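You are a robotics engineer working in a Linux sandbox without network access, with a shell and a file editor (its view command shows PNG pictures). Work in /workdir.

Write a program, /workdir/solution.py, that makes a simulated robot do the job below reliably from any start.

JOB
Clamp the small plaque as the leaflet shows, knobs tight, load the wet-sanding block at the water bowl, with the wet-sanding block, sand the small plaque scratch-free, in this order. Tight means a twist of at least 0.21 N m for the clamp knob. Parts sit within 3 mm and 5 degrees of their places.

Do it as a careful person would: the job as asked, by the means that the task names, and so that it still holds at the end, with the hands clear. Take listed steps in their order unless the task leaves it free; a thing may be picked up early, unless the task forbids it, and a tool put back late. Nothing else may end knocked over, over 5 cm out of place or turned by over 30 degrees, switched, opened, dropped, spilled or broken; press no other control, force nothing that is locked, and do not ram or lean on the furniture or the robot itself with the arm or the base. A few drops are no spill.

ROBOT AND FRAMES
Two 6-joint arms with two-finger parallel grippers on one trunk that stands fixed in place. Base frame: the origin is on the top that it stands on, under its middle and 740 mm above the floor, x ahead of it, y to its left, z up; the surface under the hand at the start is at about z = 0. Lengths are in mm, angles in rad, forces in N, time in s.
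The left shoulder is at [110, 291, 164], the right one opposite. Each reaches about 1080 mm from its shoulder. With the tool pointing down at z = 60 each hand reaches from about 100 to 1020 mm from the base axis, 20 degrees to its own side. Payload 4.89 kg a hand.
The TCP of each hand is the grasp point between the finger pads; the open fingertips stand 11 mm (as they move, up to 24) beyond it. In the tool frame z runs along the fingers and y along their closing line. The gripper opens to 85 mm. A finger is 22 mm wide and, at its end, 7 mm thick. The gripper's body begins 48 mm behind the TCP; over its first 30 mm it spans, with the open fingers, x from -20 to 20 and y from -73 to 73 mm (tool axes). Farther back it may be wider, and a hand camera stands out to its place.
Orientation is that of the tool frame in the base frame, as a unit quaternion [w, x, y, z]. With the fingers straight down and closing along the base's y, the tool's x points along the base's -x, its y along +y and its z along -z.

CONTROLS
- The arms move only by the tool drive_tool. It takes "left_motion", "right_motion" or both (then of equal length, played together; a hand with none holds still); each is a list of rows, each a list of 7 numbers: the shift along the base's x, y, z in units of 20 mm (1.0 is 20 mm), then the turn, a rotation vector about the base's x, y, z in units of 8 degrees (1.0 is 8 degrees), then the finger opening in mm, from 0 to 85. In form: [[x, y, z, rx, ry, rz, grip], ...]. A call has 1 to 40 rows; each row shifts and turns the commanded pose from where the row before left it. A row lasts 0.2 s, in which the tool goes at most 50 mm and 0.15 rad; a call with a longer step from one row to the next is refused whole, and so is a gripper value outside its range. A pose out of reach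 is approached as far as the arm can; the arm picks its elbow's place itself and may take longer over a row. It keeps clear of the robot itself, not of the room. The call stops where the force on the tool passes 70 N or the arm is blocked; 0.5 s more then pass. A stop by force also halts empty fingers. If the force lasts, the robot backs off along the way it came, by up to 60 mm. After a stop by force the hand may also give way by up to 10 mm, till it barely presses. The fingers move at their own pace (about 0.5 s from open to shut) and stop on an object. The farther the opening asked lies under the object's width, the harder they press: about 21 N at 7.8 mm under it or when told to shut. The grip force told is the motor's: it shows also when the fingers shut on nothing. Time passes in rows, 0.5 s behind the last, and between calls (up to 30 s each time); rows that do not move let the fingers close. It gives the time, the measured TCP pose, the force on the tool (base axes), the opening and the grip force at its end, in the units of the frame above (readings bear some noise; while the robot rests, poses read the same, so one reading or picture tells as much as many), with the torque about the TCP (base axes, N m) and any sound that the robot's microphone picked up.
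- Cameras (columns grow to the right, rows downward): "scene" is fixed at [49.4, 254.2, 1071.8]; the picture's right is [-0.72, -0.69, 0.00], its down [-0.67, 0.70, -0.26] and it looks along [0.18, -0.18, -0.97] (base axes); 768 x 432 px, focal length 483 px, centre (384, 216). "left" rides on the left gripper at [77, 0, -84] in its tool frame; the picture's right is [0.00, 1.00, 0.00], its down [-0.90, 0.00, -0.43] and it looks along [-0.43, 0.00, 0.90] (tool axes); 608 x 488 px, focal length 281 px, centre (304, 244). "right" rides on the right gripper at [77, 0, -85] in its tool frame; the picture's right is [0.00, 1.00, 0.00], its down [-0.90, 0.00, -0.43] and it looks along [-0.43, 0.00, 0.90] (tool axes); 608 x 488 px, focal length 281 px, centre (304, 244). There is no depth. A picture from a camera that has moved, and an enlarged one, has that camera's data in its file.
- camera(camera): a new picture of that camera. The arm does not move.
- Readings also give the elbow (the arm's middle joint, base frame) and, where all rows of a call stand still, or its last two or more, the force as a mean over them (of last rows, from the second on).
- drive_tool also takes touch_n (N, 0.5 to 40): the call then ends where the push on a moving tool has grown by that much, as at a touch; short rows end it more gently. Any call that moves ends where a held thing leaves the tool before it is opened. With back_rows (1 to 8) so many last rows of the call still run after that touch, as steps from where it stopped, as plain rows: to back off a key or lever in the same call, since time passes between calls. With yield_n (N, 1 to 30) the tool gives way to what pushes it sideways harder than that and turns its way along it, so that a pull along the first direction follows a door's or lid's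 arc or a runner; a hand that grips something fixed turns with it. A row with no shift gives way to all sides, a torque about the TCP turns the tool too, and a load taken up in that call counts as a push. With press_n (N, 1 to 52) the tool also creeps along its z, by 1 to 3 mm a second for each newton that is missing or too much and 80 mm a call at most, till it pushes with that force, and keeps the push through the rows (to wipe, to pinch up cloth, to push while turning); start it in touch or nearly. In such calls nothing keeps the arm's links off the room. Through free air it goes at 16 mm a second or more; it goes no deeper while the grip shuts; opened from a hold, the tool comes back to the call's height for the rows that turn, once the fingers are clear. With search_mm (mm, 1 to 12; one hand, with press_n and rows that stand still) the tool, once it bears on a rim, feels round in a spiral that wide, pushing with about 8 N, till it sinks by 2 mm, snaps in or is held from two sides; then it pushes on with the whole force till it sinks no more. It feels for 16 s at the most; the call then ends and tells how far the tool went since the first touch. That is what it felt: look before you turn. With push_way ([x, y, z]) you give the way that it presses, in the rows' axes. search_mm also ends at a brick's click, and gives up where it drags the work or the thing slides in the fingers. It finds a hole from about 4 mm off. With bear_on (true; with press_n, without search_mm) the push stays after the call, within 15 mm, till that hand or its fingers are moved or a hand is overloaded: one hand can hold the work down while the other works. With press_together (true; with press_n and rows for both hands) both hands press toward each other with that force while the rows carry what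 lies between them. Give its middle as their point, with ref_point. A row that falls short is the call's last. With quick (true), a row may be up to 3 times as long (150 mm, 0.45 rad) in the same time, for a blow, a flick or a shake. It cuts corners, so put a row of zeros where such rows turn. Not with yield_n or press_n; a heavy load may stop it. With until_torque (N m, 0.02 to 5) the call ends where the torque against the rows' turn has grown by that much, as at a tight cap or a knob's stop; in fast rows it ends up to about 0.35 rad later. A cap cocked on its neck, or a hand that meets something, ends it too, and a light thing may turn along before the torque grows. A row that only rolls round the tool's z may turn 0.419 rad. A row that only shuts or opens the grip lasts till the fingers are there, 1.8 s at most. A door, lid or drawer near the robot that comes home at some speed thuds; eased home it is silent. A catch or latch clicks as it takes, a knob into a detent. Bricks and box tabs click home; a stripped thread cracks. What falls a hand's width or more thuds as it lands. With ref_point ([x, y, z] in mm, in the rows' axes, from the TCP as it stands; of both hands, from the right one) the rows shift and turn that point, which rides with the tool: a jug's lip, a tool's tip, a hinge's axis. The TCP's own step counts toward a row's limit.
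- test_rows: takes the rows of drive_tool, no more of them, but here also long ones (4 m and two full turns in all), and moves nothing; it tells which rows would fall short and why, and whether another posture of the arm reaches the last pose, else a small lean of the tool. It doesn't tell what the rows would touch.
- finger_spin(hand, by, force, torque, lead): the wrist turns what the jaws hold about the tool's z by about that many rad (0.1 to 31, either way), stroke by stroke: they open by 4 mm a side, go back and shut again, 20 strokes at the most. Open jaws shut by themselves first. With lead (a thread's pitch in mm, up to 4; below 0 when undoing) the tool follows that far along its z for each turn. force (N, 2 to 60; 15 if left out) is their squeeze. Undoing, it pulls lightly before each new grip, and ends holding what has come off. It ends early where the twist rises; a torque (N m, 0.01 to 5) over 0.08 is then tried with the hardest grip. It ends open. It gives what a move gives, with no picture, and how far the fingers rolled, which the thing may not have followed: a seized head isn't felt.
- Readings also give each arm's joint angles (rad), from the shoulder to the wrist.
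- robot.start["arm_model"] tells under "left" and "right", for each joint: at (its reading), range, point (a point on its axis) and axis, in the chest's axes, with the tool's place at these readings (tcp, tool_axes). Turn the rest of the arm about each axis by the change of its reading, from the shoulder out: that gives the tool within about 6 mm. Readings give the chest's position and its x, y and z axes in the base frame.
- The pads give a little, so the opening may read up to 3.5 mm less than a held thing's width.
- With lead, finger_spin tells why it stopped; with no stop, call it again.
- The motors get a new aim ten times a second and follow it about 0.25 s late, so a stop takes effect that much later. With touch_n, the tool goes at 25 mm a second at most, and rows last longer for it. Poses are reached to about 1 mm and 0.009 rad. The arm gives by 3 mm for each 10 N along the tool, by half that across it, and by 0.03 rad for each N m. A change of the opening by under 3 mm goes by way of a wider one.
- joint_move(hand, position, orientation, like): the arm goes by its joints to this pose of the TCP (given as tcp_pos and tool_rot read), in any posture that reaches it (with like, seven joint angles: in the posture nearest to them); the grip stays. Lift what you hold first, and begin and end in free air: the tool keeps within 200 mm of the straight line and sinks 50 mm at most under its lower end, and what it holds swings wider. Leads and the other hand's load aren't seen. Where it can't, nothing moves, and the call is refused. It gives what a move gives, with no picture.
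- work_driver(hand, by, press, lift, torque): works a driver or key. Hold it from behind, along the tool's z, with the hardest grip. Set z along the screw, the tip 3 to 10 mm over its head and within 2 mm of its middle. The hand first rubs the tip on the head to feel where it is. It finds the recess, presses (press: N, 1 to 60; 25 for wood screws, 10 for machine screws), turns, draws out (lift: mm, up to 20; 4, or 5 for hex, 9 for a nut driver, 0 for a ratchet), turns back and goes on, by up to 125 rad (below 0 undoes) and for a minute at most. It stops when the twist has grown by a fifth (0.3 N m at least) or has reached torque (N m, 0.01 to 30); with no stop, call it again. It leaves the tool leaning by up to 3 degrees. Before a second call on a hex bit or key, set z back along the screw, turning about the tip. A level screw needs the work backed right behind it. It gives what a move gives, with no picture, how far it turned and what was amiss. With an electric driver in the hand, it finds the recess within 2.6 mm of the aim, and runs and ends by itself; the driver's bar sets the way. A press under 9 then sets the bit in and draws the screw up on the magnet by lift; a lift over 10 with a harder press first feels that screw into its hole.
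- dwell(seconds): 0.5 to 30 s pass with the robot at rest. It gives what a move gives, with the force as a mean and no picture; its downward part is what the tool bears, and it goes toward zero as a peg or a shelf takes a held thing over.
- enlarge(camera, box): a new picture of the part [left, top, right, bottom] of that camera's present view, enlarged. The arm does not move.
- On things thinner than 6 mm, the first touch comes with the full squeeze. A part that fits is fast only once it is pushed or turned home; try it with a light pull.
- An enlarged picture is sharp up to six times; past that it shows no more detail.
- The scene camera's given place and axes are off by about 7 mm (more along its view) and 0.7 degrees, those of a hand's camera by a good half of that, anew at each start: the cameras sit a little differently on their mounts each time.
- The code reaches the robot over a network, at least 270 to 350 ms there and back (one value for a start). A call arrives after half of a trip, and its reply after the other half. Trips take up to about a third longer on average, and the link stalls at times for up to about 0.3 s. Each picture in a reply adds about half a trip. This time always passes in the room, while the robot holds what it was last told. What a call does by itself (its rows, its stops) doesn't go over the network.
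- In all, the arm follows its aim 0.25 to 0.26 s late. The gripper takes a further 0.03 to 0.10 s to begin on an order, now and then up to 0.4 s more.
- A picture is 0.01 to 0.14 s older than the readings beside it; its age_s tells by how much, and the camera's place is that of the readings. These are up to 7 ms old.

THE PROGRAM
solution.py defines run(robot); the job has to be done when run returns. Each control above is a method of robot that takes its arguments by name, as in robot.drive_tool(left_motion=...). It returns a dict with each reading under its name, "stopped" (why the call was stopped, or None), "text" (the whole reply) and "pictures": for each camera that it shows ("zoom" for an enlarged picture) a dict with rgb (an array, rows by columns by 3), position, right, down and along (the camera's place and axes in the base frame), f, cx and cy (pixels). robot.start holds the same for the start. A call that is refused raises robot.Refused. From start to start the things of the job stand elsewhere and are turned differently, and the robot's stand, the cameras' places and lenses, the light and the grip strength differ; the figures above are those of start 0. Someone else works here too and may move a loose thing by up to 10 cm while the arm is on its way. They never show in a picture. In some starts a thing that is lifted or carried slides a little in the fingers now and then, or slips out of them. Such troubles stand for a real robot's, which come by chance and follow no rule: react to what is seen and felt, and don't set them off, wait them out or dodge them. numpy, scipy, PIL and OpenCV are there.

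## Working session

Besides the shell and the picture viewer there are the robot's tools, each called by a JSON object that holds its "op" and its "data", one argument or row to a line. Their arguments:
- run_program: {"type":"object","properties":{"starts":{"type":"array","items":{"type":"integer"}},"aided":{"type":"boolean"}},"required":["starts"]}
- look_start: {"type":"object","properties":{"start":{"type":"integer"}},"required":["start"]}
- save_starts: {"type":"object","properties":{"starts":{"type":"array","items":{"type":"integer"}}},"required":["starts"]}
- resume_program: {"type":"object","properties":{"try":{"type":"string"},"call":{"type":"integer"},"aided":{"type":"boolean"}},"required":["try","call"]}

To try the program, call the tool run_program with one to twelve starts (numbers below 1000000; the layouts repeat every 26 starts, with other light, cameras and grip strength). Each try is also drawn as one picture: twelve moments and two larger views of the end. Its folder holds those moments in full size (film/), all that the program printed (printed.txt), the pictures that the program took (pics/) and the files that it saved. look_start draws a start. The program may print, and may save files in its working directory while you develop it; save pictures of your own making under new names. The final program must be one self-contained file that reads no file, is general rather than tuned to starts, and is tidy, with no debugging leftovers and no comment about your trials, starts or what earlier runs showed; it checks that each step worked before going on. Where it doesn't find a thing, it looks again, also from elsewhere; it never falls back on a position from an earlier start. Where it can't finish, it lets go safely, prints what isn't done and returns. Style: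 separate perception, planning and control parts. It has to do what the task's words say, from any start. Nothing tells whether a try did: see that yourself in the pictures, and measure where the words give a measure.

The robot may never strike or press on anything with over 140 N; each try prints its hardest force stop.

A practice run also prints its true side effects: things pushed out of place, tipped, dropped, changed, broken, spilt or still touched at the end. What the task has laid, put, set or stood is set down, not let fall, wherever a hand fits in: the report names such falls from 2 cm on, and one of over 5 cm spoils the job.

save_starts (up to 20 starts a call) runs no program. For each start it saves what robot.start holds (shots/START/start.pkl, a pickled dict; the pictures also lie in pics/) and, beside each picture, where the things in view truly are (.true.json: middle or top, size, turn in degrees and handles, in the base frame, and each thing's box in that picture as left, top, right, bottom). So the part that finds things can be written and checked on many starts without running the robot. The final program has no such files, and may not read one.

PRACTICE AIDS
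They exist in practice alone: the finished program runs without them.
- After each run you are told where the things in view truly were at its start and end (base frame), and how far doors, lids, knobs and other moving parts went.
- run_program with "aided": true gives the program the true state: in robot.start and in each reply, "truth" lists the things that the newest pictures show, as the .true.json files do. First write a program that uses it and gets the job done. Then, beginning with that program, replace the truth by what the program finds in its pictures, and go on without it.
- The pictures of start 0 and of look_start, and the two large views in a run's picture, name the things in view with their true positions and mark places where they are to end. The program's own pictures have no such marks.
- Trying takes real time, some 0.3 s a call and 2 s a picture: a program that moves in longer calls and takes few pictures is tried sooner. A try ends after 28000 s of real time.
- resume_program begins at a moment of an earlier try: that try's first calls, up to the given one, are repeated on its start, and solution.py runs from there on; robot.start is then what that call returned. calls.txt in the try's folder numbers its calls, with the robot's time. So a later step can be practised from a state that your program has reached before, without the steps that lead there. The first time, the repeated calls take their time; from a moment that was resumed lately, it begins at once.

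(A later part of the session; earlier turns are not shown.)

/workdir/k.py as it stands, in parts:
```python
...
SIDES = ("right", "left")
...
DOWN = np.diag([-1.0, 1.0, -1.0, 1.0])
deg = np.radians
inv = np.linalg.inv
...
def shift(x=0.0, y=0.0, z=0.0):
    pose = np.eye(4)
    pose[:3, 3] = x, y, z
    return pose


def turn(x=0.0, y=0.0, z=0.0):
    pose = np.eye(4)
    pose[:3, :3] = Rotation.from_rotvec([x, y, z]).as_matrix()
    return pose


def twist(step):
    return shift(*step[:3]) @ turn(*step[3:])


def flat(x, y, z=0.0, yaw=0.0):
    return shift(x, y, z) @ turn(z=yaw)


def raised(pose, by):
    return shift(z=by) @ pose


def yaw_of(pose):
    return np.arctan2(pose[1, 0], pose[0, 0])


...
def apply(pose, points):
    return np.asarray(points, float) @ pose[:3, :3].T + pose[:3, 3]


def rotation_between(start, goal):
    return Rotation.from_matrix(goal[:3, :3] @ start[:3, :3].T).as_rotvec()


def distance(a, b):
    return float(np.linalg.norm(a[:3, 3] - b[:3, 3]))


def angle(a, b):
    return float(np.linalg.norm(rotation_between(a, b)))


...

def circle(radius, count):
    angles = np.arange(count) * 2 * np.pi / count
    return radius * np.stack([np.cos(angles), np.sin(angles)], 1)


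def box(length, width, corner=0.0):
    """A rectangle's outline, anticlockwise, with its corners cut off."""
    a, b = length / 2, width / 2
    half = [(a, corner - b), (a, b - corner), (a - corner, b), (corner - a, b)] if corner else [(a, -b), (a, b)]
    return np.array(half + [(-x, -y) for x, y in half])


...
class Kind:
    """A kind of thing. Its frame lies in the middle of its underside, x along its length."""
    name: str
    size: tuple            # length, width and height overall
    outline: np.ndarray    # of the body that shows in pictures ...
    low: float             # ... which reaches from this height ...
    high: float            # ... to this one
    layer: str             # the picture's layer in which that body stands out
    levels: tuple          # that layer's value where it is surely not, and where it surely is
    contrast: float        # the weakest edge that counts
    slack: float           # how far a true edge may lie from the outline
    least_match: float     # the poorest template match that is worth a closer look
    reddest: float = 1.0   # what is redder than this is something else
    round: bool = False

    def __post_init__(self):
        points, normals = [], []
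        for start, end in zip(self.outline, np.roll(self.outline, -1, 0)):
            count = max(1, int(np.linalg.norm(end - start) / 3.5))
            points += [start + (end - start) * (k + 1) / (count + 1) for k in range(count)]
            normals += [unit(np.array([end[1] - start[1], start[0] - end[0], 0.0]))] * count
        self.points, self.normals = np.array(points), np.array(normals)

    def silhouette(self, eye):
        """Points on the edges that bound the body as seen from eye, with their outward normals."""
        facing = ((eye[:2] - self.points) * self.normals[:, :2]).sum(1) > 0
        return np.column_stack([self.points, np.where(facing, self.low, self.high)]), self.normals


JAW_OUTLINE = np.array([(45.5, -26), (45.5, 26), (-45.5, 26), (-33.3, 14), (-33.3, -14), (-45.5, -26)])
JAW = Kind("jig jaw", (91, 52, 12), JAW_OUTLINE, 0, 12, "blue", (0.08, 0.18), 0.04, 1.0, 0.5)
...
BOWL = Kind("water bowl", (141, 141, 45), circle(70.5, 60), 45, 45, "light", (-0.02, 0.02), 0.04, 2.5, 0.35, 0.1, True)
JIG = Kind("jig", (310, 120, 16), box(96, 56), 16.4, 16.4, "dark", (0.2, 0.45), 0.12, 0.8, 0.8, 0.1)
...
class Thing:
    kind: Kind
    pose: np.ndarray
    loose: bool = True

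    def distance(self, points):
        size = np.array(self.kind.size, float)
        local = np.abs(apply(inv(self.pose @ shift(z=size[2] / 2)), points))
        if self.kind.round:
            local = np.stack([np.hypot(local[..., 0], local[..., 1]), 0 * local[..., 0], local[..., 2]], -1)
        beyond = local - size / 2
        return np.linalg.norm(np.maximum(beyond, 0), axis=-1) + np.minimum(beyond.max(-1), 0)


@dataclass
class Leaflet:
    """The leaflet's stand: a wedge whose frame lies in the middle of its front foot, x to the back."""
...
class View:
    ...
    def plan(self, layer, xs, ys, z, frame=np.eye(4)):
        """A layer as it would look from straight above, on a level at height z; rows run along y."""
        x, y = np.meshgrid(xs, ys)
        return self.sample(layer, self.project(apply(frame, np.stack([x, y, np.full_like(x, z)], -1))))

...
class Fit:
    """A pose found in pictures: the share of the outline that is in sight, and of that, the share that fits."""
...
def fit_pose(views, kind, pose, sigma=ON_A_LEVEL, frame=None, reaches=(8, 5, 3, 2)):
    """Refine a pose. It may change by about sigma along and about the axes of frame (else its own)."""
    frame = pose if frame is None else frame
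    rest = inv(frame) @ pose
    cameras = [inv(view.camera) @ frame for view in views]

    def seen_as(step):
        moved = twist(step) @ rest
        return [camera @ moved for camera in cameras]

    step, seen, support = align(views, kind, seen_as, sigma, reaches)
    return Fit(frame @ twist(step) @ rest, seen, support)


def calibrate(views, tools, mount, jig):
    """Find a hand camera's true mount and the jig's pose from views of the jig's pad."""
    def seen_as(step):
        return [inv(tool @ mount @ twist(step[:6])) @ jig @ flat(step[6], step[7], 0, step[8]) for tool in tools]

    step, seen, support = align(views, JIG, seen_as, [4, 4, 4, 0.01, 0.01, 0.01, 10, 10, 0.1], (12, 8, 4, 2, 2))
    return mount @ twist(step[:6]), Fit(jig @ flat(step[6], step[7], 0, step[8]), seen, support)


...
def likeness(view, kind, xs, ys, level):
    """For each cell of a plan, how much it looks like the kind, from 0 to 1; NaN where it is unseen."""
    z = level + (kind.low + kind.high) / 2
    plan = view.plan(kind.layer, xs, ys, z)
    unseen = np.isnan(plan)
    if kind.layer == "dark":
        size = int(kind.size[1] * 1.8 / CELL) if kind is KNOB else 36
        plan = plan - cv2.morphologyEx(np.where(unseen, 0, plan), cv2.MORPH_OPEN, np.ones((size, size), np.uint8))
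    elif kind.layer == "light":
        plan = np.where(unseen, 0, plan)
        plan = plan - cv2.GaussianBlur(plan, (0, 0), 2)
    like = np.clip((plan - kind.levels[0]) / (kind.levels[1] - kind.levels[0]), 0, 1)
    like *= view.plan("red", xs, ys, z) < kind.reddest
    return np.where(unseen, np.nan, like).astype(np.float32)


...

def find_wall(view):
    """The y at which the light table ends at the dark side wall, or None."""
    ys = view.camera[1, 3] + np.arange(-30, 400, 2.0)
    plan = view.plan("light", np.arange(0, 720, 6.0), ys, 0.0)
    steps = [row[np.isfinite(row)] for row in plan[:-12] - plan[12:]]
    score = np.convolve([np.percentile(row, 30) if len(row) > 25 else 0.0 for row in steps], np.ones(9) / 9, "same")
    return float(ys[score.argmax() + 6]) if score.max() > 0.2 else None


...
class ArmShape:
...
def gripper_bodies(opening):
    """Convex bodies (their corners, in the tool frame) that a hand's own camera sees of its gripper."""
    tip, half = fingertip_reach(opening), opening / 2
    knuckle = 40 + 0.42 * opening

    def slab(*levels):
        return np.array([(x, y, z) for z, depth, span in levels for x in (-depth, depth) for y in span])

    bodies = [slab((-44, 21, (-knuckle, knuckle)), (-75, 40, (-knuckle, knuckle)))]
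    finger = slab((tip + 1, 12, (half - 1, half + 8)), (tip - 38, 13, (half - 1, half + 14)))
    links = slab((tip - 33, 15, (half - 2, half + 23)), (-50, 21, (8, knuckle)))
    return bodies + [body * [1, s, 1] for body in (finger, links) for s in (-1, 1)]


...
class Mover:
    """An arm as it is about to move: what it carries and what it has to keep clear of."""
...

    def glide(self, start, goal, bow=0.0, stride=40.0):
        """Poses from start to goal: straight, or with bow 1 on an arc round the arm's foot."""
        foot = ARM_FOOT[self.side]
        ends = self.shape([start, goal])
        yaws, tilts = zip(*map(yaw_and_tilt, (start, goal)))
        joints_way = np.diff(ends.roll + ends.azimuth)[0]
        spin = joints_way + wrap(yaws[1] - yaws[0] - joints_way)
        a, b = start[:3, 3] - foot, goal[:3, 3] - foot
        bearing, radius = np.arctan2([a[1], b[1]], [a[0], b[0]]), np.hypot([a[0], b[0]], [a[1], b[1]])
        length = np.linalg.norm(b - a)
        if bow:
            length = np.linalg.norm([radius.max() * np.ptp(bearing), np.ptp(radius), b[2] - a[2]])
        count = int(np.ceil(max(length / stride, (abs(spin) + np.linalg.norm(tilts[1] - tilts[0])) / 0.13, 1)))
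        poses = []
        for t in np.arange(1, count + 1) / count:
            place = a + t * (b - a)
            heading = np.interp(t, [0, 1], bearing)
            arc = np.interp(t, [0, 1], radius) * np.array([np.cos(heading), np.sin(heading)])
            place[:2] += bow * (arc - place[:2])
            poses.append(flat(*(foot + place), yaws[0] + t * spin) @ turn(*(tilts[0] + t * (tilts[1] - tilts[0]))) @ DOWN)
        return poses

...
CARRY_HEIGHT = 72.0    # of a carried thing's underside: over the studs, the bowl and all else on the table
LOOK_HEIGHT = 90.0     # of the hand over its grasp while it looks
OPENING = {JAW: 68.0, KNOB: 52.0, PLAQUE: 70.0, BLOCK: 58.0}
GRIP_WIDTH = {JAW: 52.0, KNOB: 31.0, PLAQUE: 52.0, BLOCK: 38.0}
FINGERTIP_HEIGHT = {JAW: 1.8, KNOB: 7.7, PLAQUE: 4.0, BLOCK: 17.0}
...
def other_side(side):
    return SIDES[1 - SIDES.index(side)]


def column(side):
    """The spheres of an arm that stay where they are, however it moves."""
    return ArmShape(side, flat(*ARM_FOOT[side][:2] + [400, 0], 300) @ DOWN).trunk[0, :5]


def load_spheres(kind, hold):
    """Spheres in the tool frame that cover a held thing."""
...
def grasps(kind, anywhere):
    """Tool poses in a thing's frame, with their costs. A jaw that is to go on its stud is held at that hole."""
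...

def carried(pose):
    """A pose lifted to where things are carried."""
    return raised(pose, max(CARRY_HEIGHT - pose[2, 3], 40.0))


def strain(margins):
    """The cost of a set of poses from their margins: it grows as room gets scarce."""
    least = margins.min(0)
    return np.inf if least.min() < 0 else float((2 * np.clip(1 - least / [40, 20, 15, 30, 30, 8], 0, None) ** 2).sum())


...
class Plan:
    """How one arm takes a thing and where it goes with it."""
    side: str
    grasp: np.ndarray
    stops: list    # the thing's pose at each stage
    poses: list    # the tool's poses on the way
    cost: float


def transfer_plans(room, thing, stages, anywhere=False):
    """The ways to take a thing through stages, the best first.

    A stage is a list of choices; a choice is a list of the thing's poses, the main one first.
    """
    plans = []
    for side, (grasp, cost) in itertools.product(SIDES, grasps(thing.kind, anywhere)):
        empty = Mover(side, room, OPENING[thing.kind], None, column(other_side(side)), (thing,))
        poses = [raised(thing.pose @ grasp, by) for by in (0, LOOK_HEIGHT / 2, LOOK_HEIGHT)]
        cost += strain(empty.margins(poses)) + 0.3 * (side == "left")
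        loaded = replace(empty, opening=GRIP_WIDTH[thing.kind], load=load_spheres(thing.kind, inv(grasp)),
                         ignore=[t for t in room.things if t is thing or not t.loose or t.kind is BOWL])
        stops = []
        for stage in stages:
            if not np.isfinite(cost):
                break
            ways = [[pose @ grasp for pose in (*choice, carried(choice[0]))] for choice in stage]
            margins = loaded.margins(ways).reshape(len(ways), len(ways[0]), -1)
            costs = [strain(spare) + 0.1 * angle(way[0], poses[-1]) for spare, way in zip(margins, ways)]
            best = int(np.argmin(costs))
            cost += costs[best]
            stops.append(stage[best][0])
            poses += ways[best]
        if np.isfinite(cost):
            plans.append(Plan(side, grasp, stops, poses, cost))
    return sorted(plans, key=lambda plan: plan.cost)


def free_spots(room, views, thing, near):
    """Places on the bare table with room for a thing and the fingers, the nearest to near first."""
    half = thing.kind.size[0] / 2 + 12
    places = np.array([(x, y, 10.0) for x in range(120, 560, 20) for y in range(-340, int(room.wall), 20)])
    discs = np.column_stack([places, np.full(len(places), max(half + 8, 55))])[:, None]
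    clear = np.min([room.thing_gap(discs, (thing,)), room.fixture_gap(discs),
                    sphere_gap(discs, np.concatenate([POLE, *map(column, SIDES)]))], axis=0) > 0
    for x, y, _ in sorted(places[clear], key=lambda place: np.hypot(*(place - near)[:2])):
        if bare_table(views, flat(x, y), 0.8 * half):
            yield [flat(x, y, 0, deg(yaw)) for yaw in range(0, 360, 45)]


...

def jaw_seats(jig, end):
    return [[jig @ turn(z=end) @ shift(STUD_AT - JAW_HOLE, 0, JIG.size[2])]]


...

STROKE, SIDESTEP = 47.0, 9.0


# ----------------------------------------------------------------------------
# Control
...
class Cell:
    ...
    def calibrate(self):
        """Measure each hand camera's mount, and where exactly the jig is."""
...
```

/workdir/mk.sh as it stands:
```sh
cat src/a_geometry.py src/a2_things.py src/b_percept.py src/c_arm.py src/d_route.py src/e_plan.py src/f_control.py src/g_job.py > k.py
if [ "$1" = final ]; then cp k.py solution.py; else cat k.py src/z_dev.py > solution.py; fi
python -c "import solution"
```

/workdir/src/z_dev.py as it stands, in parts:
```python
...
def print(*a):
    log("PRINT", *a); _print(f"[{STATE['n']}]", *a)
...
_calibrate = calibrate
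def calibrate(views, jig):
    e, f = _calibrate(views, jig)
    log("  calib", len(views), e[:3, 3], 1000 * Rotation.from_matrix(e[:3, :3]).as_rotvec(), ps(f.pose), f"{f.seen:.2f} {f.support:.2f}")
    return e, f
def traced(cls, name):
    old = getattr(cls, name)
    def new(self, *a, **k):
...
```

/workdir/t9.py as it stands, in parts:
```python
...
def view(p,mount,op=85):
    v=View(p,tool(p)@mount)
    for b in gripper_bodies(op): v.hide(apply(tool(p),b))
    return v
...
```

{"op": "run_program", "data": {
  "starts": [0,1],
  "aided": true
}}

```text
start 0: the program ran to its end; ended at 4 s after 4 calls; force stops 0; side effects: none; picture: runs/017_start0/film.png
truly, at the start (base frame, mm): small plaque middle [282.0, 331.0, 9.0], turned 44.0 degrees; jig jaw middle [185.0, -153.0, 6.0], turned 68.0 degrees; jig jaw middle [120.0, 96.0, 6.0], turned 0.0 degrees; clamp knob middle [281.0, -119.0, 10.0], turned 140.0 degrees; clamp knob middle [378.0, -134.0, 10.0], turned 137.0 degrees; wet-sanding block middle [406.0, 215.0, 21.0], turned 159.0 degrees; water bowl middle [343.0, 492.0, 22.0], turned -76.0 degrees; sanding leaflet middle [564.0, 157.0, 133.0], turned -91.0 degrees
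truly, at the end (base frame, mm): small plaque middle [282.0, 331.0, 9.0], turned 44.0 degrees; jig jaw middle [185.0, -153.0, 6.0], turned 68.0 degrees; jig jaw middle [120.0, 96.0, 6.0], turned 0.0 degrees; clamp knob middle [281.0, -119.0, 10.0], turned 140.0 degrees; clamp knob middle [378.0, -134.0, 10.0], turned 137.0 degrees; wet-sanding block middle [406.0, 215.0, 21.0], turned 159.0 degrees; water bowl middle [343.0, 492.0, 22.0], turned -76.0 degrees; sanding leaflet middle [564.0, 157.0, 133.0], turned -91.0 degrees
[4] Traceback (most recent call last):
  File "solution.py", line 1456, in run
    _run(robot)
    ~~~~^^^^^^^
  File "solution.py", line 1374, in run
    Job(robot).run()
    ~~~~~~~~~~~~~~^^
  File "solution.py", line 1181, in run
    self.persist(*self.steps[0])
    ~~~~~~~~~~~~^^^^^^^^^^^^^^^^
  File "solution.py", line 1446, in new
    r = old(self, *a, **k)
  File "solution.py", line 1191, in persist
    return step()
  File "solution.py", line 1446, in new
    r = old(self, *a, **k)
  File "solution.py", line 1075, in explore
    self.views += self.look_from(overviews(self.room.wall))
                                 ^^^^^^^^^
NameError: name 'overviews' is not defined

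calls 4 cpu 0

start 1: the program ran to its end; ended at 3 s after 4 calls; force stops 0; side effects: none; picture: runs/017_start1/film.png
truly, at the start (base frame, mm): small plaque middle [282.0, 322.0, 9.0], turned 177.0 degrees; jig jaw middle [143.0, -35.0, 6.0], turned -47.0 degrees; jig jaw middle [245.0, -113.0, 6.0], turned -98.0 degrees; clamp knob middle [410.0, 110.0, 10.0], turned -168.0 degrees; clamp knob middle [310.0, -119.0, 10.0], turned 1.0 degrees; wet-sanding block middle [408.0, 307.0, 21.0], turned 93.0 degrees; water bowl middle [275.0, 489.0, 22.0], turned -150.0 degrees; sanding leaflet middle [567.0, 117.0, 133.0], turned -97.0 degrees
truly, at the end (base frame, mm): small plaque middle [282.0, 322.0, 9.0], turned 177.0 degrees; jig jaw middle [143.0, -35.0, 6.0], turned -47.0 degrees; jig jaw middle [245.0, -113.0, 6.0], turned -98.0 degrees; clamp knob middle [410.0, 110.0, 10.0], turned -168.0 degrees; clamp knob middle [310.0, -119.0, 10.0], turned 1.0 degrees; wet-sanding block middle [408.0, 307.0, 21.0], turned 93.0 degrees; water bowl middle [275.0, 489.0, 22.0], turned -150.0 degrees; sanding leaflet middle [567.0, 117.0, 133.0], turned -97.0 degrees
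[4] Traceback (most recent call last):
  File "solution.py", line 1456, in run
    _run(robot)
    ~~~~^^^^^^^
  File "solution.py", line 1374, in run
    Job(robot).run()
    ~~~~~~~~~~~~~~^^
  File "solution.py", line 1181, in run
    self.persist(*self.steps[0])
    ~~~~~~~~~~~~^^^^^^^^^^^^^^^^
  File "solution.py", line 1446, in new
    r = old(self, *a, **k)
  File "solution.py", line 1191, in persist
    return step()
  File "solution.py", line 1446, in new
    r = old(self, *a, **k)
  File "solution.py", line 1075, in explore
    self.views += self.look_from(overviews(self.room.wall))
                                 ^^^^^^^^^
NameError: name 'overviews' is not defined

calls 4 cpu 0
```

```bash
cd /workdir; cat > ed.py <<'E'
import glob
def sub(a,b):
    hits=[p for p in sorted(glob.glob('/workdir/src/*.py')) if a in open(p).read()]
    if len(hits)!=1 or open(hits[0]).read().count(a)!=1:
        print('!! SUB FAILED',len(hits),repr(a[:70])); return
    s=open(hits[0]).read(); open(hits[0],'w').write(s.replace(a,b))
def between(a,b,new):
    """replace from the start of a up to (not including) b"""
    hits=[p for p in sorted(glob.glob('/workdir/src/*.py')) if a in open(p).read()]
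    if len(hits)!=1: print('!! BETWEEN FAILED',len(hits),repr(a[:70])); return
    s=open(hits[0]).read(); i=s.index(a); j=s.index(b,i+1) if b else len(s)
    open(hits[0],'w').write(s[:i]+new+s[j:])
E
python - <<'E'
from ed import *
sub('''def circle(radius, count):''','''def line(start, goal, stride):
    """Poses on the straight way from start to goal, at most stride apart."""
    way, spin = goal[:3, 3] - start[:3, 3], rotation_between(start, goal)
    count = int(np.ceil(max(np.linalg.norm(way) / stride, np.linalg.norm(spin) / 0.1, 1)))
    return [shift(*(start[:3, 3] + t * way)) @ turn(*(t * spin)) @ shift(*-start[:3, 3]) @ start
            for t in np.arange(1, count + 1) / count]


def circle(radius, count):''')
sub('''    round: bool = False
''','''    round: bool = False
    least_support: float = 0.7    # the share of its visible outline that has to show as an edge
''')
between('JAW_OUTLINE = ','BOWL = ','''JAW_OUTLINE = np.array([(45.8, -26), (45.8, 26), (-45.8, 26), (-33.7, 13.6), (-33.7, -13.6), (-45.8, -26)])
JAW = Kind("jig jaw", (91, 52, 12), JAW_OUTLINE, 1, 12.4, "blue", (0.08, 0.18), 0.04, 1.2, 0.5)
KNOB = Kind("clamp knob", (32, 32, 20), circle(15.8, 36), 7, 20.3, "dark", (0.08, 0.24), 0.04, 1.5, 0.55, 0.07,
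            round=True, least_support=0.85)
PLAQUE = Kind("plaque", (124, 52, 18), box(123, 51, 12), 0, 18, "yellow", (0.05, 0.095), 0.02, 1.8, 0.45, 0.125)
BLOCK = Kind("sanding block", (62, 40, 42), box(59, 37.2, 2), 13, 41, "orange", (0.17, 0.27), 0.05, 2.0, 0.6)
''')
sub('''        return np.linalg.norm(np.maximum(beyond, 0), axis=-1) + np.minimum(beyond.max(-1), 0)
''','''        return np.linalg.norm(np.maximum(beyond, 0), axis=-1) + np.minimum(beyond.max(-1), 0)

    def corners(self):
        return apply(self.pose, [(x, y, z) for x, y in self.kind.outline for z in (0, self.kind.size[2])])
''')
sub('''    pose: np.ndarray
    seen: float
    support: float

    @property
    def good(self):
        return self.seen >= 0.45 and self.support >= 0.7
''','''    kind: Kind
    pose: np.ndarray
    seen: float
    support: float

    @property
    def good(self):
        return self.seen >= 0.4 and self.support >= self.kind.least_support
''')
sub('return Fit(frame @','return Fit(kind, frame @')
between('def calibrate(views, tools, mount, jig):','    step, seen','''def calibrate(views, jig):
    """Find how a camera's mount is off, and the jig's pose, from views of the jig's pad."""
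    def seen_as(step):
        return [inv(view.camera @ twist(step[:6])) @ jig @ flat(step[6], step[7], 0, step[8]) for view in views]

''')
sub('return mount @ twist(step[:6]), Fit(jig @','return twist(step[:6]), Fit(JIG, jig @')
sub('''    like *= view.plan("red", xs, ys, z) < kind.reddest
''','''    like *= cv2.GaussianBlur(np.nan_to_num(view.plan("red", xs, ys, z)), (0, 0), 3) < kind.reddest
''')
sub('''def find_wall(view):''','''def nearest_twin(kind, pose, like):
    """Of the poses in which a thing would look the same, the one that is turned most like another."""
    if kind.round:
        return pose @ turn(z=yaw_of(inv(pose) @ like))
    return pose @ turn(z=np.pi) if kind is not JAW and angle(pose, like) > np.pi / 2 else pose


def best_attested(fits):
    """The best fit of each thing among fits from several views, the best attested thing first."""
    groups = []
    for fit in sorted(fits, key=lambda fit: -fit.merit):
        same = [group for group in groups if distance(group[0].pose, fit.pose) < 0.8 * fit.kind.size[1]]
        if same:
            same[0].append(fit)
        else:
            groups.append([fit])
    return [group[0] for group in sorted(groups, key=lambda group: -sum(fit.merit ** 4 for fit in group))]


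def find_wall(view):''')
sub('slab((-44, 21,','slab((-52, 21,')
sub('stride=40.0','stride=32.0')
sub('''

STROKE, SIDESTEP = 47.0, 9.0
''','''

def sanding_path(jig, middle, laps):
    """The tool's poses as the block goes up and down the plaque, from its middle and back to it."""
    lap = [(STROKE, SIDESTEP), (-STROKE, SIDESTEP), (-STROKE, -SIDESTEP), (STROKE, -SIDESTEP),
           (-STROKE, 0), (STROKE, 0)]
    stops = [jig @ shift(x, y) @ inv(jig) @ middle for x, y in [(0, 0), *laps * lap, (0, 0)]]
    return [pose for a, b in zip(stops, stops[1:]) for pose in line(a, b, 10)]
''')
sub('''LOOK_HEIGHT = 90.0     # of the hand over its grasp while it looks
''','''LOOK_HEIGHT = 90.0     # of the hand over its grasp while it looks
STROKE, SIDESTEP = 47.0, 9.0    # of the block from the plaque's middle, along and across it
''')
between('def transfer_plans','def free_spots','''def best_choice(loaded, stage, grasp, before):
    """The cost, the thing's pose and the tool's poses for the best of a stage's choices.

    A stage is a list of choices; a choice is a list of the thing's poses, the main one first.
    """
    ways = [[pose @ grasp for pose in (*choice, carried(choice[0]))] for choice in stage]
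    margins = loaded.margins(ways).reshape(len(ways), len(ways[0]), -1)
    costs = [strain(spare) + 0.1 * angle(way[0], before) for spare, way in zip(margins, ways)]
    best = int(np.argmin(costs))
    return costs[best], stage[best][0], ways[best]


def lone_mover(side, room, thing, grasp=None):
    """An arm at work on a thing, with the other arm out of its way: about to take it, or holding it by a grasp."""
    mover = Mover(side, room, OPENING[thing.kind], None, column(other_side(side)), (thing,))
    if grasp is None:
        return mover
    return replace(mover, opening=GRIP_WIDTH[thing.kind], load=load_spheres(thing.kind, inv(grasp)),
                   ignore=[t for t in room.things if t is thing or not t.loose or t.kind is BOWL])


def transfer_plans(room, thing, stages, anywhere=False):
    """The ways to take a thing through stages, the best first."""
    plans = []
    for side, (grasp, cost) in itertools.product(SIDES, grasps(thing.kind, anywhere)):
        poses = [raised(thing.pose @ grasp, by) for by in (0, LOOK_HEIGHT / 2, LOOK_HEIGHT)]
        cost += strain(lone_mover(side, room, thing).margins(poses)) + 0.3 * (side == "left")
        stops = []
        for stage in stages:
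            if np.isfinite(cost):
                more, stop, way = best_choice(lone_mover(side, room, thing, grasp), stage, grasp, poses[-1])
                cost, stops, poses = cost + more, stops + [stop], poses + way
        if np.isfinite(cost):
            plans.append(Plan(thing, side, grasp, stops, poses, cost))
    return sorted(plans, key=lambda plan: plan.cost)


''')
sub('''    """How one arm takes a thing and where it goes with it."""
''','''    """How one arm takes a thing and where it goes with it."""
    thing: Thing
''')
sub('''def jaw_seats''','''def vantage(side, room, place, height, yaw):
    """A pose with the tool down, as nearly over a place as the arm can be; None if there is none."""
    offsets = sorted(itertools.product(range(-150, 151, 30), repeat=2), key=np.linalg.norm)
    poses = [flat(place[0] + x, place[1] + y, height, yaw) @ DOWN for x, y in offsets if np.hypot(x, y) <= height / 2]
    roomy = Mover(side, room, other=column(other_side(side))).margins(poses).min(1) >= 8
    return poses[roomy.argmax()] if roomy.any() else None


def overviews(wall):
    """Side, place, height and yaw of views that together show the whole table."""
    middle = wall - 520
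    views = [("left", 330, wall - 200, 0), ("left", 330, wall - 200, 165), ("right", 330, middle, 0),
             ("right", 300, middle - 130, 0), ("right", 330, middle - 180, 170), ("right", 330, middle + 20, 170),
             ("right", 160, middle - 20, 90)]
    return [(side, (x, y), 380, deg(yaw)) for side, x, y, yaw in views]


def closer_views(wall, near):
    """The like for a search that begins near a place and goes on over the whole table."""
    places = [near] + sorted(itertools.product((160, 400), np.arange(wall - 140, wall - 900, -180)),
                             key=lambda place: np.hypot(*(place - near)))
    for place, yaw in itertools.product(places, (0, 150, 260)):
        yield ("right" if place[1] < 380 else "left"), place, 260, deg(yaw)


def jaw_seats''')
sub('''def carried(pose):''','''def centred(hold):
    """A thing's pose in the tool frame once the closing fingers have centred it and turned it square."""
    if abs(hold[1, 1]) > 0.98:
        across = hold[:3, 1] * np.sign(hold[1, 1])
        hold = shift(*hold[:3, 3]) @ turn(*np.cross(across, [0, 1, 0])) @ shift(*-hold[:3, 3]) @ hold
    return shift(y=-hold[1, 3]) @ hold


def carried(pose):''')
E
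grep -n "THREAD_LENGTH =\|class Slip\|class Failure" src/*.py; sh mk.sh; python -m pyflakes k.py 2>&1 | head
```

```text
src/a2_things.py:71:THREAD_LENGTH = 7.6  # by which a knob goes down from where its thread takes
src/a_geometry.py:29:class Slip(Setback):
src/a_geometry.py:41:class Failure(Exception):
python3.13: No module named pyflakes
```

{"op": "run_program", "data": {
  "starts": [0,1],
  "aided": true
}}

```text
start 0: the program ran to its end; ended at 798 s after 298 calls; force stops 0; side effects: none; picture: runs/018_start0/film.png
truly, at the start (base frame, mm): small plaque middle [282.0, 331.0, 9.0], turned 44.0 degrees; jig jaw middle [185.0, -153.0, 6.0], turned 68.0 degrees; jig jaw middle [120.0, 96.0, 6.0], turned 0.0 degrees; clamp knob middle [281.0, -119.0, 10.0], turned 140.0 degrees; clamp knob middle [378.0, -134.0, 10.0], turned 137.0 degrees; wet-sanding block middle [406.0, 215.0, 21.0], turned 159.0 degrees; water bowl middle [343.0, 492.0, 22.0], turned -76.0 degrees; sanding leaflet middle [564.0, 157.0, 133.0], turned -91.0 degrees
truly, at the end (base frame, mm): small plaque middle [296.0, 105.0, 25.0], turned 90.0 degrees; jig jaw middle [295.0, 9.0, 22.0], turned -90.0 degrees; jig jaw middle [295.0, 201.0, 22.0], turned 90.0 degrees; clamp knob middle [295.0, 229.0, 38.0], turned 111.0 degrees; clamp knob middle [295.0, -19.0, 38.0], turned 103.0 degrees; wet-sanding block middle [406.0, 215.0, 21.0], turned 159.0 degrees; water bowl middle [343.0, 492.0, 22.0], turned -76.0 degrees; sanding leaflet middle [564.0, 157.0, 133.0], turned -91.0 degrees
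[226] Setback (wet the block and sand the plaque): the sanding block is no longer where it was.
[243] Setback (wet the block and sand the plaque): the sanding block is no longer where it was.
[253] Setback (wet the block and sand the plaque): the sanding block is no longer where it was.
[263] Setback (wet the block and sand the plaque): the sanding block is no longer where it was.
[274] Setback (wet the block and sand the plaque): the sanding block is no longer where it was.
[284] Setback (wet the block and sand the plaque): the sanding block is no longer where it was.
[294] Setback (wet the block and sand the plaque): the sanding block is no longer where it was.
[298] Stopped: could not wet the block and sand the plaque. Not done: wet the block and sand the plaque.
calls 298 cpu 46

start 1: the program ran to its end; ended at 759 s after 265 calls; force stops 0; side effects: none; picture: runs/018_start1/film.png
truly, at the start (base frame, mm): small plaque middle [282.0, 322.0, 9.0], turned 177.0 degrees; jig jaw middle [143.0, -35.0, 6.0], turned -47.0 degrees; jig jaw middle [245.0, -113.0, 6.0], turned -98.0 degrees; clamp knob middle [410.0, 110.0, 10.0], turned -168.0 degrees; clamp knob middle [310.0, -119.0, 10.0], turned 1.0 degrees; wet-sanding block middle [408.0, 307.0, 21.0], turned 93.0 degrees; water bowl middle [275.0, 489.0, 22.0], turned -150.0 degrees; sanding leaflet middle [567.0, 117.0, 133.0], turned -97.0 degrees
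truly, at the end (base frame, mm): small plaque middle [282.0, 322.0, 9.0], turned 177.0 degrees; jig jaw middle [295.0, 201.0, 22.0], turned 89.0 degrees; jig jaw middle [295.0, 9.0, 22.0], turned -91.0 degrees; clamp knob middle [295.0, 229.0, 38.0], turned 168.0 degrees; clamp knob middle [295.0, -19.0, 38.0], turned -31.0 degrees; wet-sanding block middle [408.0, 307.0, 21.0], turned 93.0 degrees; water bowl middle [275.0, 489.0, 22.0], turned -150.0 degrees; sanding leaflet middle [567.0, 117.0, 133.0], turned -97.0 degrees
[194] Setback (lay the plaque between the jaws): the plaque is no longer where it was.
[211] Setback (lay the plaque between the jaws): the plaque is no longer where it was.
[220] Setback (lay the plaque between the jaws): the plaque is no longer where it was.
[229] Setback (lay the plaque between the jaws): the plaque is no longer where it was.
[238] Setback (lay the plaque between the jaws): the plaque is no longer where it was.
[250] Setback (lay the plaque between the jaws): the plaque is no longer where it was.
[259] Setback (lay the plaque between the jaws): the plaque is no longer where it was.
[265] Stopped: could not lay the plaque between the jaws. Not done: lay the plaque between the jaws; wet the block and sand the plaque.
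calls 265 cpu 48
```

```bash
cd /workdir; sed -n '1,135p' runs/018_start0/log.txt | grep -v "camera" | cut -c1-210
```

```text
>> persist look over the table 
>> explore
1 test right every row is in reach
2 t2 drive r 3  (559.9,18.5,378.8|0.0|0.0,-0.1) f [-0.4, -0.2, 1.1] w 85.2 
4 t4 drive l 4  (389.5,402.7,380.6|0.0|0.0,-0.1) f [-0.2, -0.4, -0.3] w 85.2 
6 t6 drive l 3  (330.4,353.9,377.6|0.0|0.1,-0.1) f [0.1, 0.6, 0.2] w 85.2 
9 t12 drive l 23  (330.9,354.1,381.9|164.9|-0.1,0.2) f [-0.4, -0.1, 0.4] w 85.2 
12 t16 drive r 8  (331.7,32.0,380.6|0.0|0.0,-0.2) f [0.3, -0.3, 0.2] w 85.2 
15 t19 drive r 5  (299.1,-94.6,380.5|0.0|0.2,0.3) f [0.2, 0.6, -0.7] w 85.2 
18 t25 drive r 23  (330.3,-147.3,380.5|169.9|-0.4,-0.2) f [0.3, -0.8, 0.0] w 85.2 
21 t28 drive r 7  (330.6,53.4,379.1|170.2|0.6,0.2) f [-0.9, 0.4, -0.5] w 85.2 
24 t33 drive r 11  (159.5,13.9,380.4|89.7|-0.3,0.2) f [-0.9, -0.9, 0.0] w 85.2 
  things [('jig', '(302.5,102.6,0.0|90.2|0.0,0.0)'), ('jig jaw', '(183.1,-156.2,0.0|68.3|0.0,0.0)'), ('jig jaw', '(122.3,92.3,0.0|0.1|0.0,0.0)'), ('clamp knob', '(280.5,-120.8,0.0|5.7|0.0,0.0)'), ('clamp knob',
>> persist measure the jig 
27 t57 drive l 23  (304.1,104.4,120.2|-0.1|0.2,0.3) f [0.1, 0.5, -0.7] w 85.2 
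30 t61 drive l 9  (301.5,103.0,219.8|60.3|-0.2,-0.1) f [-0.6, -0.7, -0.2] w 85.2 
33 t64 drive l 9  (301.2,101.8,129.4|119.7|0.1,-0.1) f [0.4, 0.1, 0.3] w 85.2 
36 t74 drive l 40  (303.0,101.0,236.4|-172.7|0.1,-0.2) f [0.4, 0.0, -0.2] w 85.2 
37 t75 drive l 1  (303.3,103.0,240.3|-179.7|-0.2,0.2) f [0.0, 0.2, 0.2] w 85.2 
40 t79 drive l 9  (300.2,104.0,120.6|-120.3|0.2,-0.1) f [-0.4, 0.0, -0.3] w 85.2 
43 t83 drive l 9  (303.4,101.0,200.3|-60.1|-0.1,-0.2) f [0.0, 0.6, 0.0] w 85.2 
  calib 6 [ 0.4 -3.4 -8.4] [-1.2  4.9  2.8] (295.3,104.8,0.0|90.1|0.0,0.0) 1.00 1.00
>> make_way right 
46 t87 drive l 9  (260.4,286.5,338.8|0.0|-0.3,0.1) f [-0.8, 0.9, -0.2] w 85.2 
48 t91 drive r 13  (302.4,100.8,119.9|-0.1|-0.2,-0.3) f [-0.5, 0.6, 0.5] w 85.2 
51 t94 drive r 9  (301.5,104.0,221.2|60.5|0.1,0.1) f [-0.2, -0.7, 0.4] w 85.2 
54 t98 drive r 9  (303.6,103.6,129.9|119.9|0.1,0.1) f [0.5, -0.7, 0.7] w 85.2 
57 t102 drive r 9  (302.3,102.0,239.6|179.9|-0.2,-0.0) f [0.4, 0.4, -0.3] w 85.2 
60 t112 drive r 40  (330.4,73.7,124.1|-112.4|0.2,0.0) f [0.1, -0.1, 0.3] w 85.2 
61 t113 drive r 1  (331.9,71.7,119.5|-120.3|0.1,-0.1) f [0.0, -0.1, 0.6] w 85.2 
64 t116 drive r 9  (303.2,102.3,199.4|-60.0|0.1,-0.1) f [-0.6, 0.2, -0.1] w 85.2 
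  calib 6 [-1.3 -1.  -0.6] [-8.6  4.4  1.6] (296.3,104.6,0.0|90.1|0.0,0.0) 1.00 1.00
>> persist fit the first jaw 
>> take right jig jaw cost 0.2 grasp (27.5,0.0,22.5|0.0|0.0,0.0)
>> make_way right 
67 t120 drive l 7  (460.2,284.4,339.5|0.3|0.3,0.3) f [0.1, 1.2, -0.4] w 85.2 
68 t122 drive r 1  (303.3,102.2,199.2|-60.1|0.0,-0.0) f [-0.3, -0.3, 0.1] w 67.8 
70 t125 drive r 9  (149.6,92.6,112.7|0.5|-0.2,0.0) f [-0.3, -0.6, -0.8] w 67.8 
  fit confirm jig jaw (122.3,92.3,0.0|0.1|0.0,0.0) -> (121.0,95.9,0.0|0.0|0.0,0.0) seen 1.00 sup 1.00 true [120.0, 96.0, 6.0] 0.0 0 mid [121.   95.9   6. ]
72 t127 drive r 4  (147.6,95.8,67.7|-0.1|0.1,-0.5) f [-0.3, -0.2, 0.2] w 67.8 
73 t128 drive r 1  (148.5,96.0,67.9|-0.1|0.1,0.5) f [0.6, 0.3, 0.4] w 67.8 
74 t129 drive r 1  (148.6,96.0,67.9|-0.1|-0.2,-0.0) f [-0.6, -0.8, -0.5] w 67.8 
75 t134 drive r 19 {'touch_n': 6} (148.5,96.6,22.4|0.3|-0.2,0.0) f [-0.3, 0.1, -0.2] w 67.8 
  fit confirm jig jaw (121.0,95.9,0.0|0.0|0.0,0.0) -> (122.1,95.9,0.0|0.1|0.0,0.0) seen 1.00 sup 0.95 true [120.0, 96.0, 6.0] 0.0 0 mid [122.1  95.9   6. ]
77 t136 drive r 1  (149.7,96.7,21.9|-0.1|0.2,0.0) f [0.4, 0.5, 0.5] w 67.8 
78 t137 drive r 1  (149.4,96.1,21.8|0.3|0.3,-0.0) f [0.0, 0.5, -0.3] w 67.8 
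79 t138 drive r 1  (149.5,94.5,22.7|-0.1|-0.1,-0.5) f [-0.3, -1.0, 0.4] w 67.8 
80 t139 drive r 1  (149.4,97.1,23.3|-0.1|-0.1,0.3) f [0.4, -0.2, -0.1] w 67.8 
81 t140 drive r 1  (149.4,95.4,22.4|0.3|-0.1,0.3) f [-0.2, 0.2, -0.4] w 67.8 
82 t141 drive r 1  (149.6,95.5,22.4|0.0|0.0,-0.2) f [-0.3, 0.6, 0.2] w 67.8 
83 t143 drive r 1  (149.7,95.7,22.6|0.0|0.0,-0.2) f [0.5, -0.8, -0.2] w 52.2 
84 t145 drive r 6  (149.7,95.6,94.9|0.0|0.0,-0.2) f [0.2, 0.2, -1.6] w 52.2 
>> bring right 
86 t148 drive r 13  (295.0,228.5,94.8|90.0|-0.1,-0.4) f [-0.4, -0.2, -0.8] w 52.2 
  fit check_hold jig jaw (296.0,199.4,71.9|90.0|-0.0,-0.0) -> (296.0,198.5,71.1|89.8|-0.1,0.0) seen 0.75 sup 1.00 true [295.0, 199.0, 78.0] 90.0 0 mid [296.  198.5  77.1]
>> insert right    
88 t150 drive r 2  (295.9,229.9,75.7|90.3|0.2,-0.1) f [0.8, 0.3, 0.0] w 52.2 
89 t152 drive r 1  (295.9,230.0,75.5|90.3|0.2,-0.1) f [0.1, 0.4, 0.0] w 52.2 
90 t153 drive r 1  (295.4,229.4,75.2|90.3|-0.1,-0.6) f [0.1, -0.2, -1.1] w 52.2 
91 t154 drive r 18 {'touch_n': 3} (295.5,229.2,68.9|90.3|-0.1,-0.6) f [-0.5, -0.2, -1.1] w 52.2 stopped in row 4 (right hand): the force on the tool changed by as much as was asked
92 t159 drive r 3 {'press_n': 8, 'search_mm': 3} (295.1,230.8,38.7|90.3|-0.0,-0.6) f [0.0, 0.3, 0.0] w 52.2 the right tool went since the first touch: [-0.3, 1.7, -29.9] | stopped in row 3 (right hand): it sank
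93 t160 drive r 1  (295.1,230.8,38.7|90.3|-0.0,-0.6) f [0.6, -0.1, 1.4] w 68.3 
94 t163 drive r 8  (294.6,230.1,128.1|90.3|-0.0,-0.6) f [-0.5, 0.4, 0.4] w 68.3 
  fit verify jig jaw (295.6,201.2,16.0|90.1|0.0,0.0) -> (296.5,201.1,14.4|90.0|-0.0,1.8) seen 1.00 sup 1.00 true [295.0, 201.0, 22.0] 90.0 0 mid [296.5 201.3  20.4]
>> persist fit the second jaw 
>> take right jig jaw cost 0.3 grasp (27.5,0.0,22.5|0.0|0.0,0.0)
>> make_way right 
97 t168 drive r 12  (193.9,-130.9,111.4|68.1|0.1,-0.2) f [0.0, 0.3, 0.3] w 68.3 
  fit confirm jig jaw (183.1,-156.2,0.0|68.3|0.0,0.0) -> (185.7,-153.5,0.0|68.3|0.0,0.0) seen 1.00 sup 1.00 true [185.0, -153.0, 6.0] 68.0 0 mid [ 185.7 -153.5    6. ]
99 t170 drive r 4  (196.4,-128.4,69.0|68.7|0.1,0.3) f [-0.5, -0.2, 0.4] w 68.3 
100 t171 drive r 1  (196.0,-127.8,67.5|68.1|-0.1,-0.2) f [-0.3, -0.2, 0.0] w 68.3 
101 t176 drive r 19 {'touch_n': 6} (195.7,-127.1,21.2|68.1|0.1,0.3) f [0.2, 0.7, 0.4] w 68.3 
  fit confirm jig jaw (185.7,-153.5,0.0|68.3|0.0,0.0) -> (185.9,-153.5,0.0|68.2|0.0,0.0) seen 1.00 sup 0.99 true [185.0, -153.0, 6.0] 68.0 0 mid [ 185.9 -153.5    6. ]
103 t177 drive r 1  (196.4,-127.7,22.2|68.7|-0.1,-0.2) f [0.4, -0.8, 0.4] w 68.3 
104 t178 drive r 1  (195.6,-128.5,23.2|68.1|-0.2,-0.1) f [-0.2, 0.2, -0.3] w 68.3 
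105 t179 drive r 1  (196.3,-127.8,22.2|68.1|0.1,0.3) f [-0.2, 0.2, -0.2] w 68.3 
106 t181 drive r 1  (196.3,-127.7,22.3|68.1|0.1,0.3) f [1.1, -0.3, 0.3] w 51.8 
107 t183 drive r 6  (197.0,-126.7,93.8|68.1|0.1,0.3) f [-0.3, -0.6, 0.3] w 51.8 
>> bring right 
109 t189 drive r 22  (295.3,-19.5,94.5|-89.6|0.1,-0.1) f [-0.1, -0.6, -0.4] w 51.8 
  fit check_hold jig jaw (296.4,9.2,72.1|-89.5|0.3,-0.4) -> (296.2,8.5,71.8|-89.3|0.1,-0.3) seen 0.73 sup 0.93 true [295.0, 9.0, 78.0] -90.0 0 mid [296.2   8.6  77.8]
>> insert right    
111 t191 drive r 2  (296.3,-18.6,75.0|-90.0|0.2,0.7) f [0.5, -0.3, -0.2] w 51.8 
112 t192 drive r 1  (296.2,-18.5,74.9|-90.5|0.2,-0.1) f [-0.9, 0.4, -1.0] w 51.8 
113 t193 drive r 1  (295.3,-19.2,73.7|-90.0|0.2,-0.1) f [0.7, 0.0, -0.3] w 51.8 
114 t194 drive r 1  (296.7,-19.2,74.7|-90.0|0.2,0.6) f [0.5, -0.7, -1.0] w 51.8 
115 t195 drive r 1  (295.8,-20.0,74.3|-90.0|0.2,-0.2) f [-0.9, -0.4, -0.4] w 51.8 
116 t196 drive r 1  (296.5,-17.8,74.8|-90.0|0.2,0.6) f [0.1, 0.1, -0.2] w 51.8 
117 t198 drive r 18 {'touch_n': 3} (296.9,-18.8,67.9|-90.0|0.2,0.5) f [0.3, 0.0, 0.0] w 51.8 stopped in row 5 (right hand): the force on the tool changed by as much as was asked
118 t204 drive r 3 {'press_n': 8, 'search_mm': 3} (295.3,-19.6,38.2|-90.0|0.2,0.1) f [-0.6, 0.4, 0.5] w 51.8 the right tool went since the first touch: [-1.2, -0.8, -29.5] | stopped in row 3 (right hand): it sa
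119 t205 drive r 1  (295.3,-19.6,38.1|-90.0|0.1,0.1) f [-0.3, -0.1, 0.3] w 68.2 
120 t208 drive r 8  (294.4,-20.3,126.9|-90.0|0.2,0.1) f [-0.3, 0.1, -0.6] w 68.2 
  fit verify jig jaw (296.0,8.2,16.0|-89.9|0.0,0.0) -> (296.6,8.3,14.6|-89.9|0.9,1.5) seen 1.00 sup 1.00 true [295.0, 9.0, 22.0] -90.0 0 mid [296.5   8.1  20.6]
>> persist tighten the first knob 
>> take right clamp knob cost 0.0 grasp (0.0,0.0,31.0|-30.0|0.0,0.0)
>> make_way right 
122 t211 drive r 1  (294.5,-20.2,126.9|-90.0|0.2,0.1) f [-0.2, 0.3, -0.4] w 52.3 
124 t214 drive r 9  (281.6,-120.6,122.5|-24.2|0.3,0.2) f [0.5, -0.3, 0.6] w 52.3 
  fit confirm clamp knob (280.5,-120.8,0.0|5.7|0.0,0.0) -> (282.5,-118.7,0.0|12.6|0.0,0.0) seen 1.00 sup 1.00 true [281.0, -119.0, 10.0] 140.0 0 mid [ 282.5 -118.7   10. ]
126 t217 drive r 4  (281.8,-119.6,75.8|-24.2|-0.6,-0.1) f [0.4, 0.3, 0.4] w 52.3 
127 t218 drive r 1  (282.7,-118.5,75.5|-24.4|0.1,0.2) f [0.5, -0.1, 0.4] w 52.3 
128 t222 drive r 18 {'touch_n': 6} (282.6,-117.2,30.9|-24.4|0.1,0.2) f [-0.1, -0.1, -0.1] w 52.3 
  fit confirm clamp knob (282.5,-118.7,0.0|5.7|0.0,0.0) -> (281.9,-118.6,0.0|8.2|0.0,0.0) seen 1.00 sup 0.92 true [281.0, -119.0, 10.0] 140.0 0 mid [ 281.9 -118.6   10. ]
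130 t224 drive r 1  (282.6,-118.8,30.9|-24.4|-0.1,-0.2) f [-0.2, -0.1, 0.2] w 52.3 
131 t226 drive r 1  (282.6,-118.7,30.9|-23.9|-0.1,-0.2) f [-0.4, 0.1, -0.7] w 30.7 
132 t228 drive r 7  (282.6,-118.1,102.6|-23.9|-0.1,-0.2) f [0.2, -0.1, 0.2] w 30.7 
```

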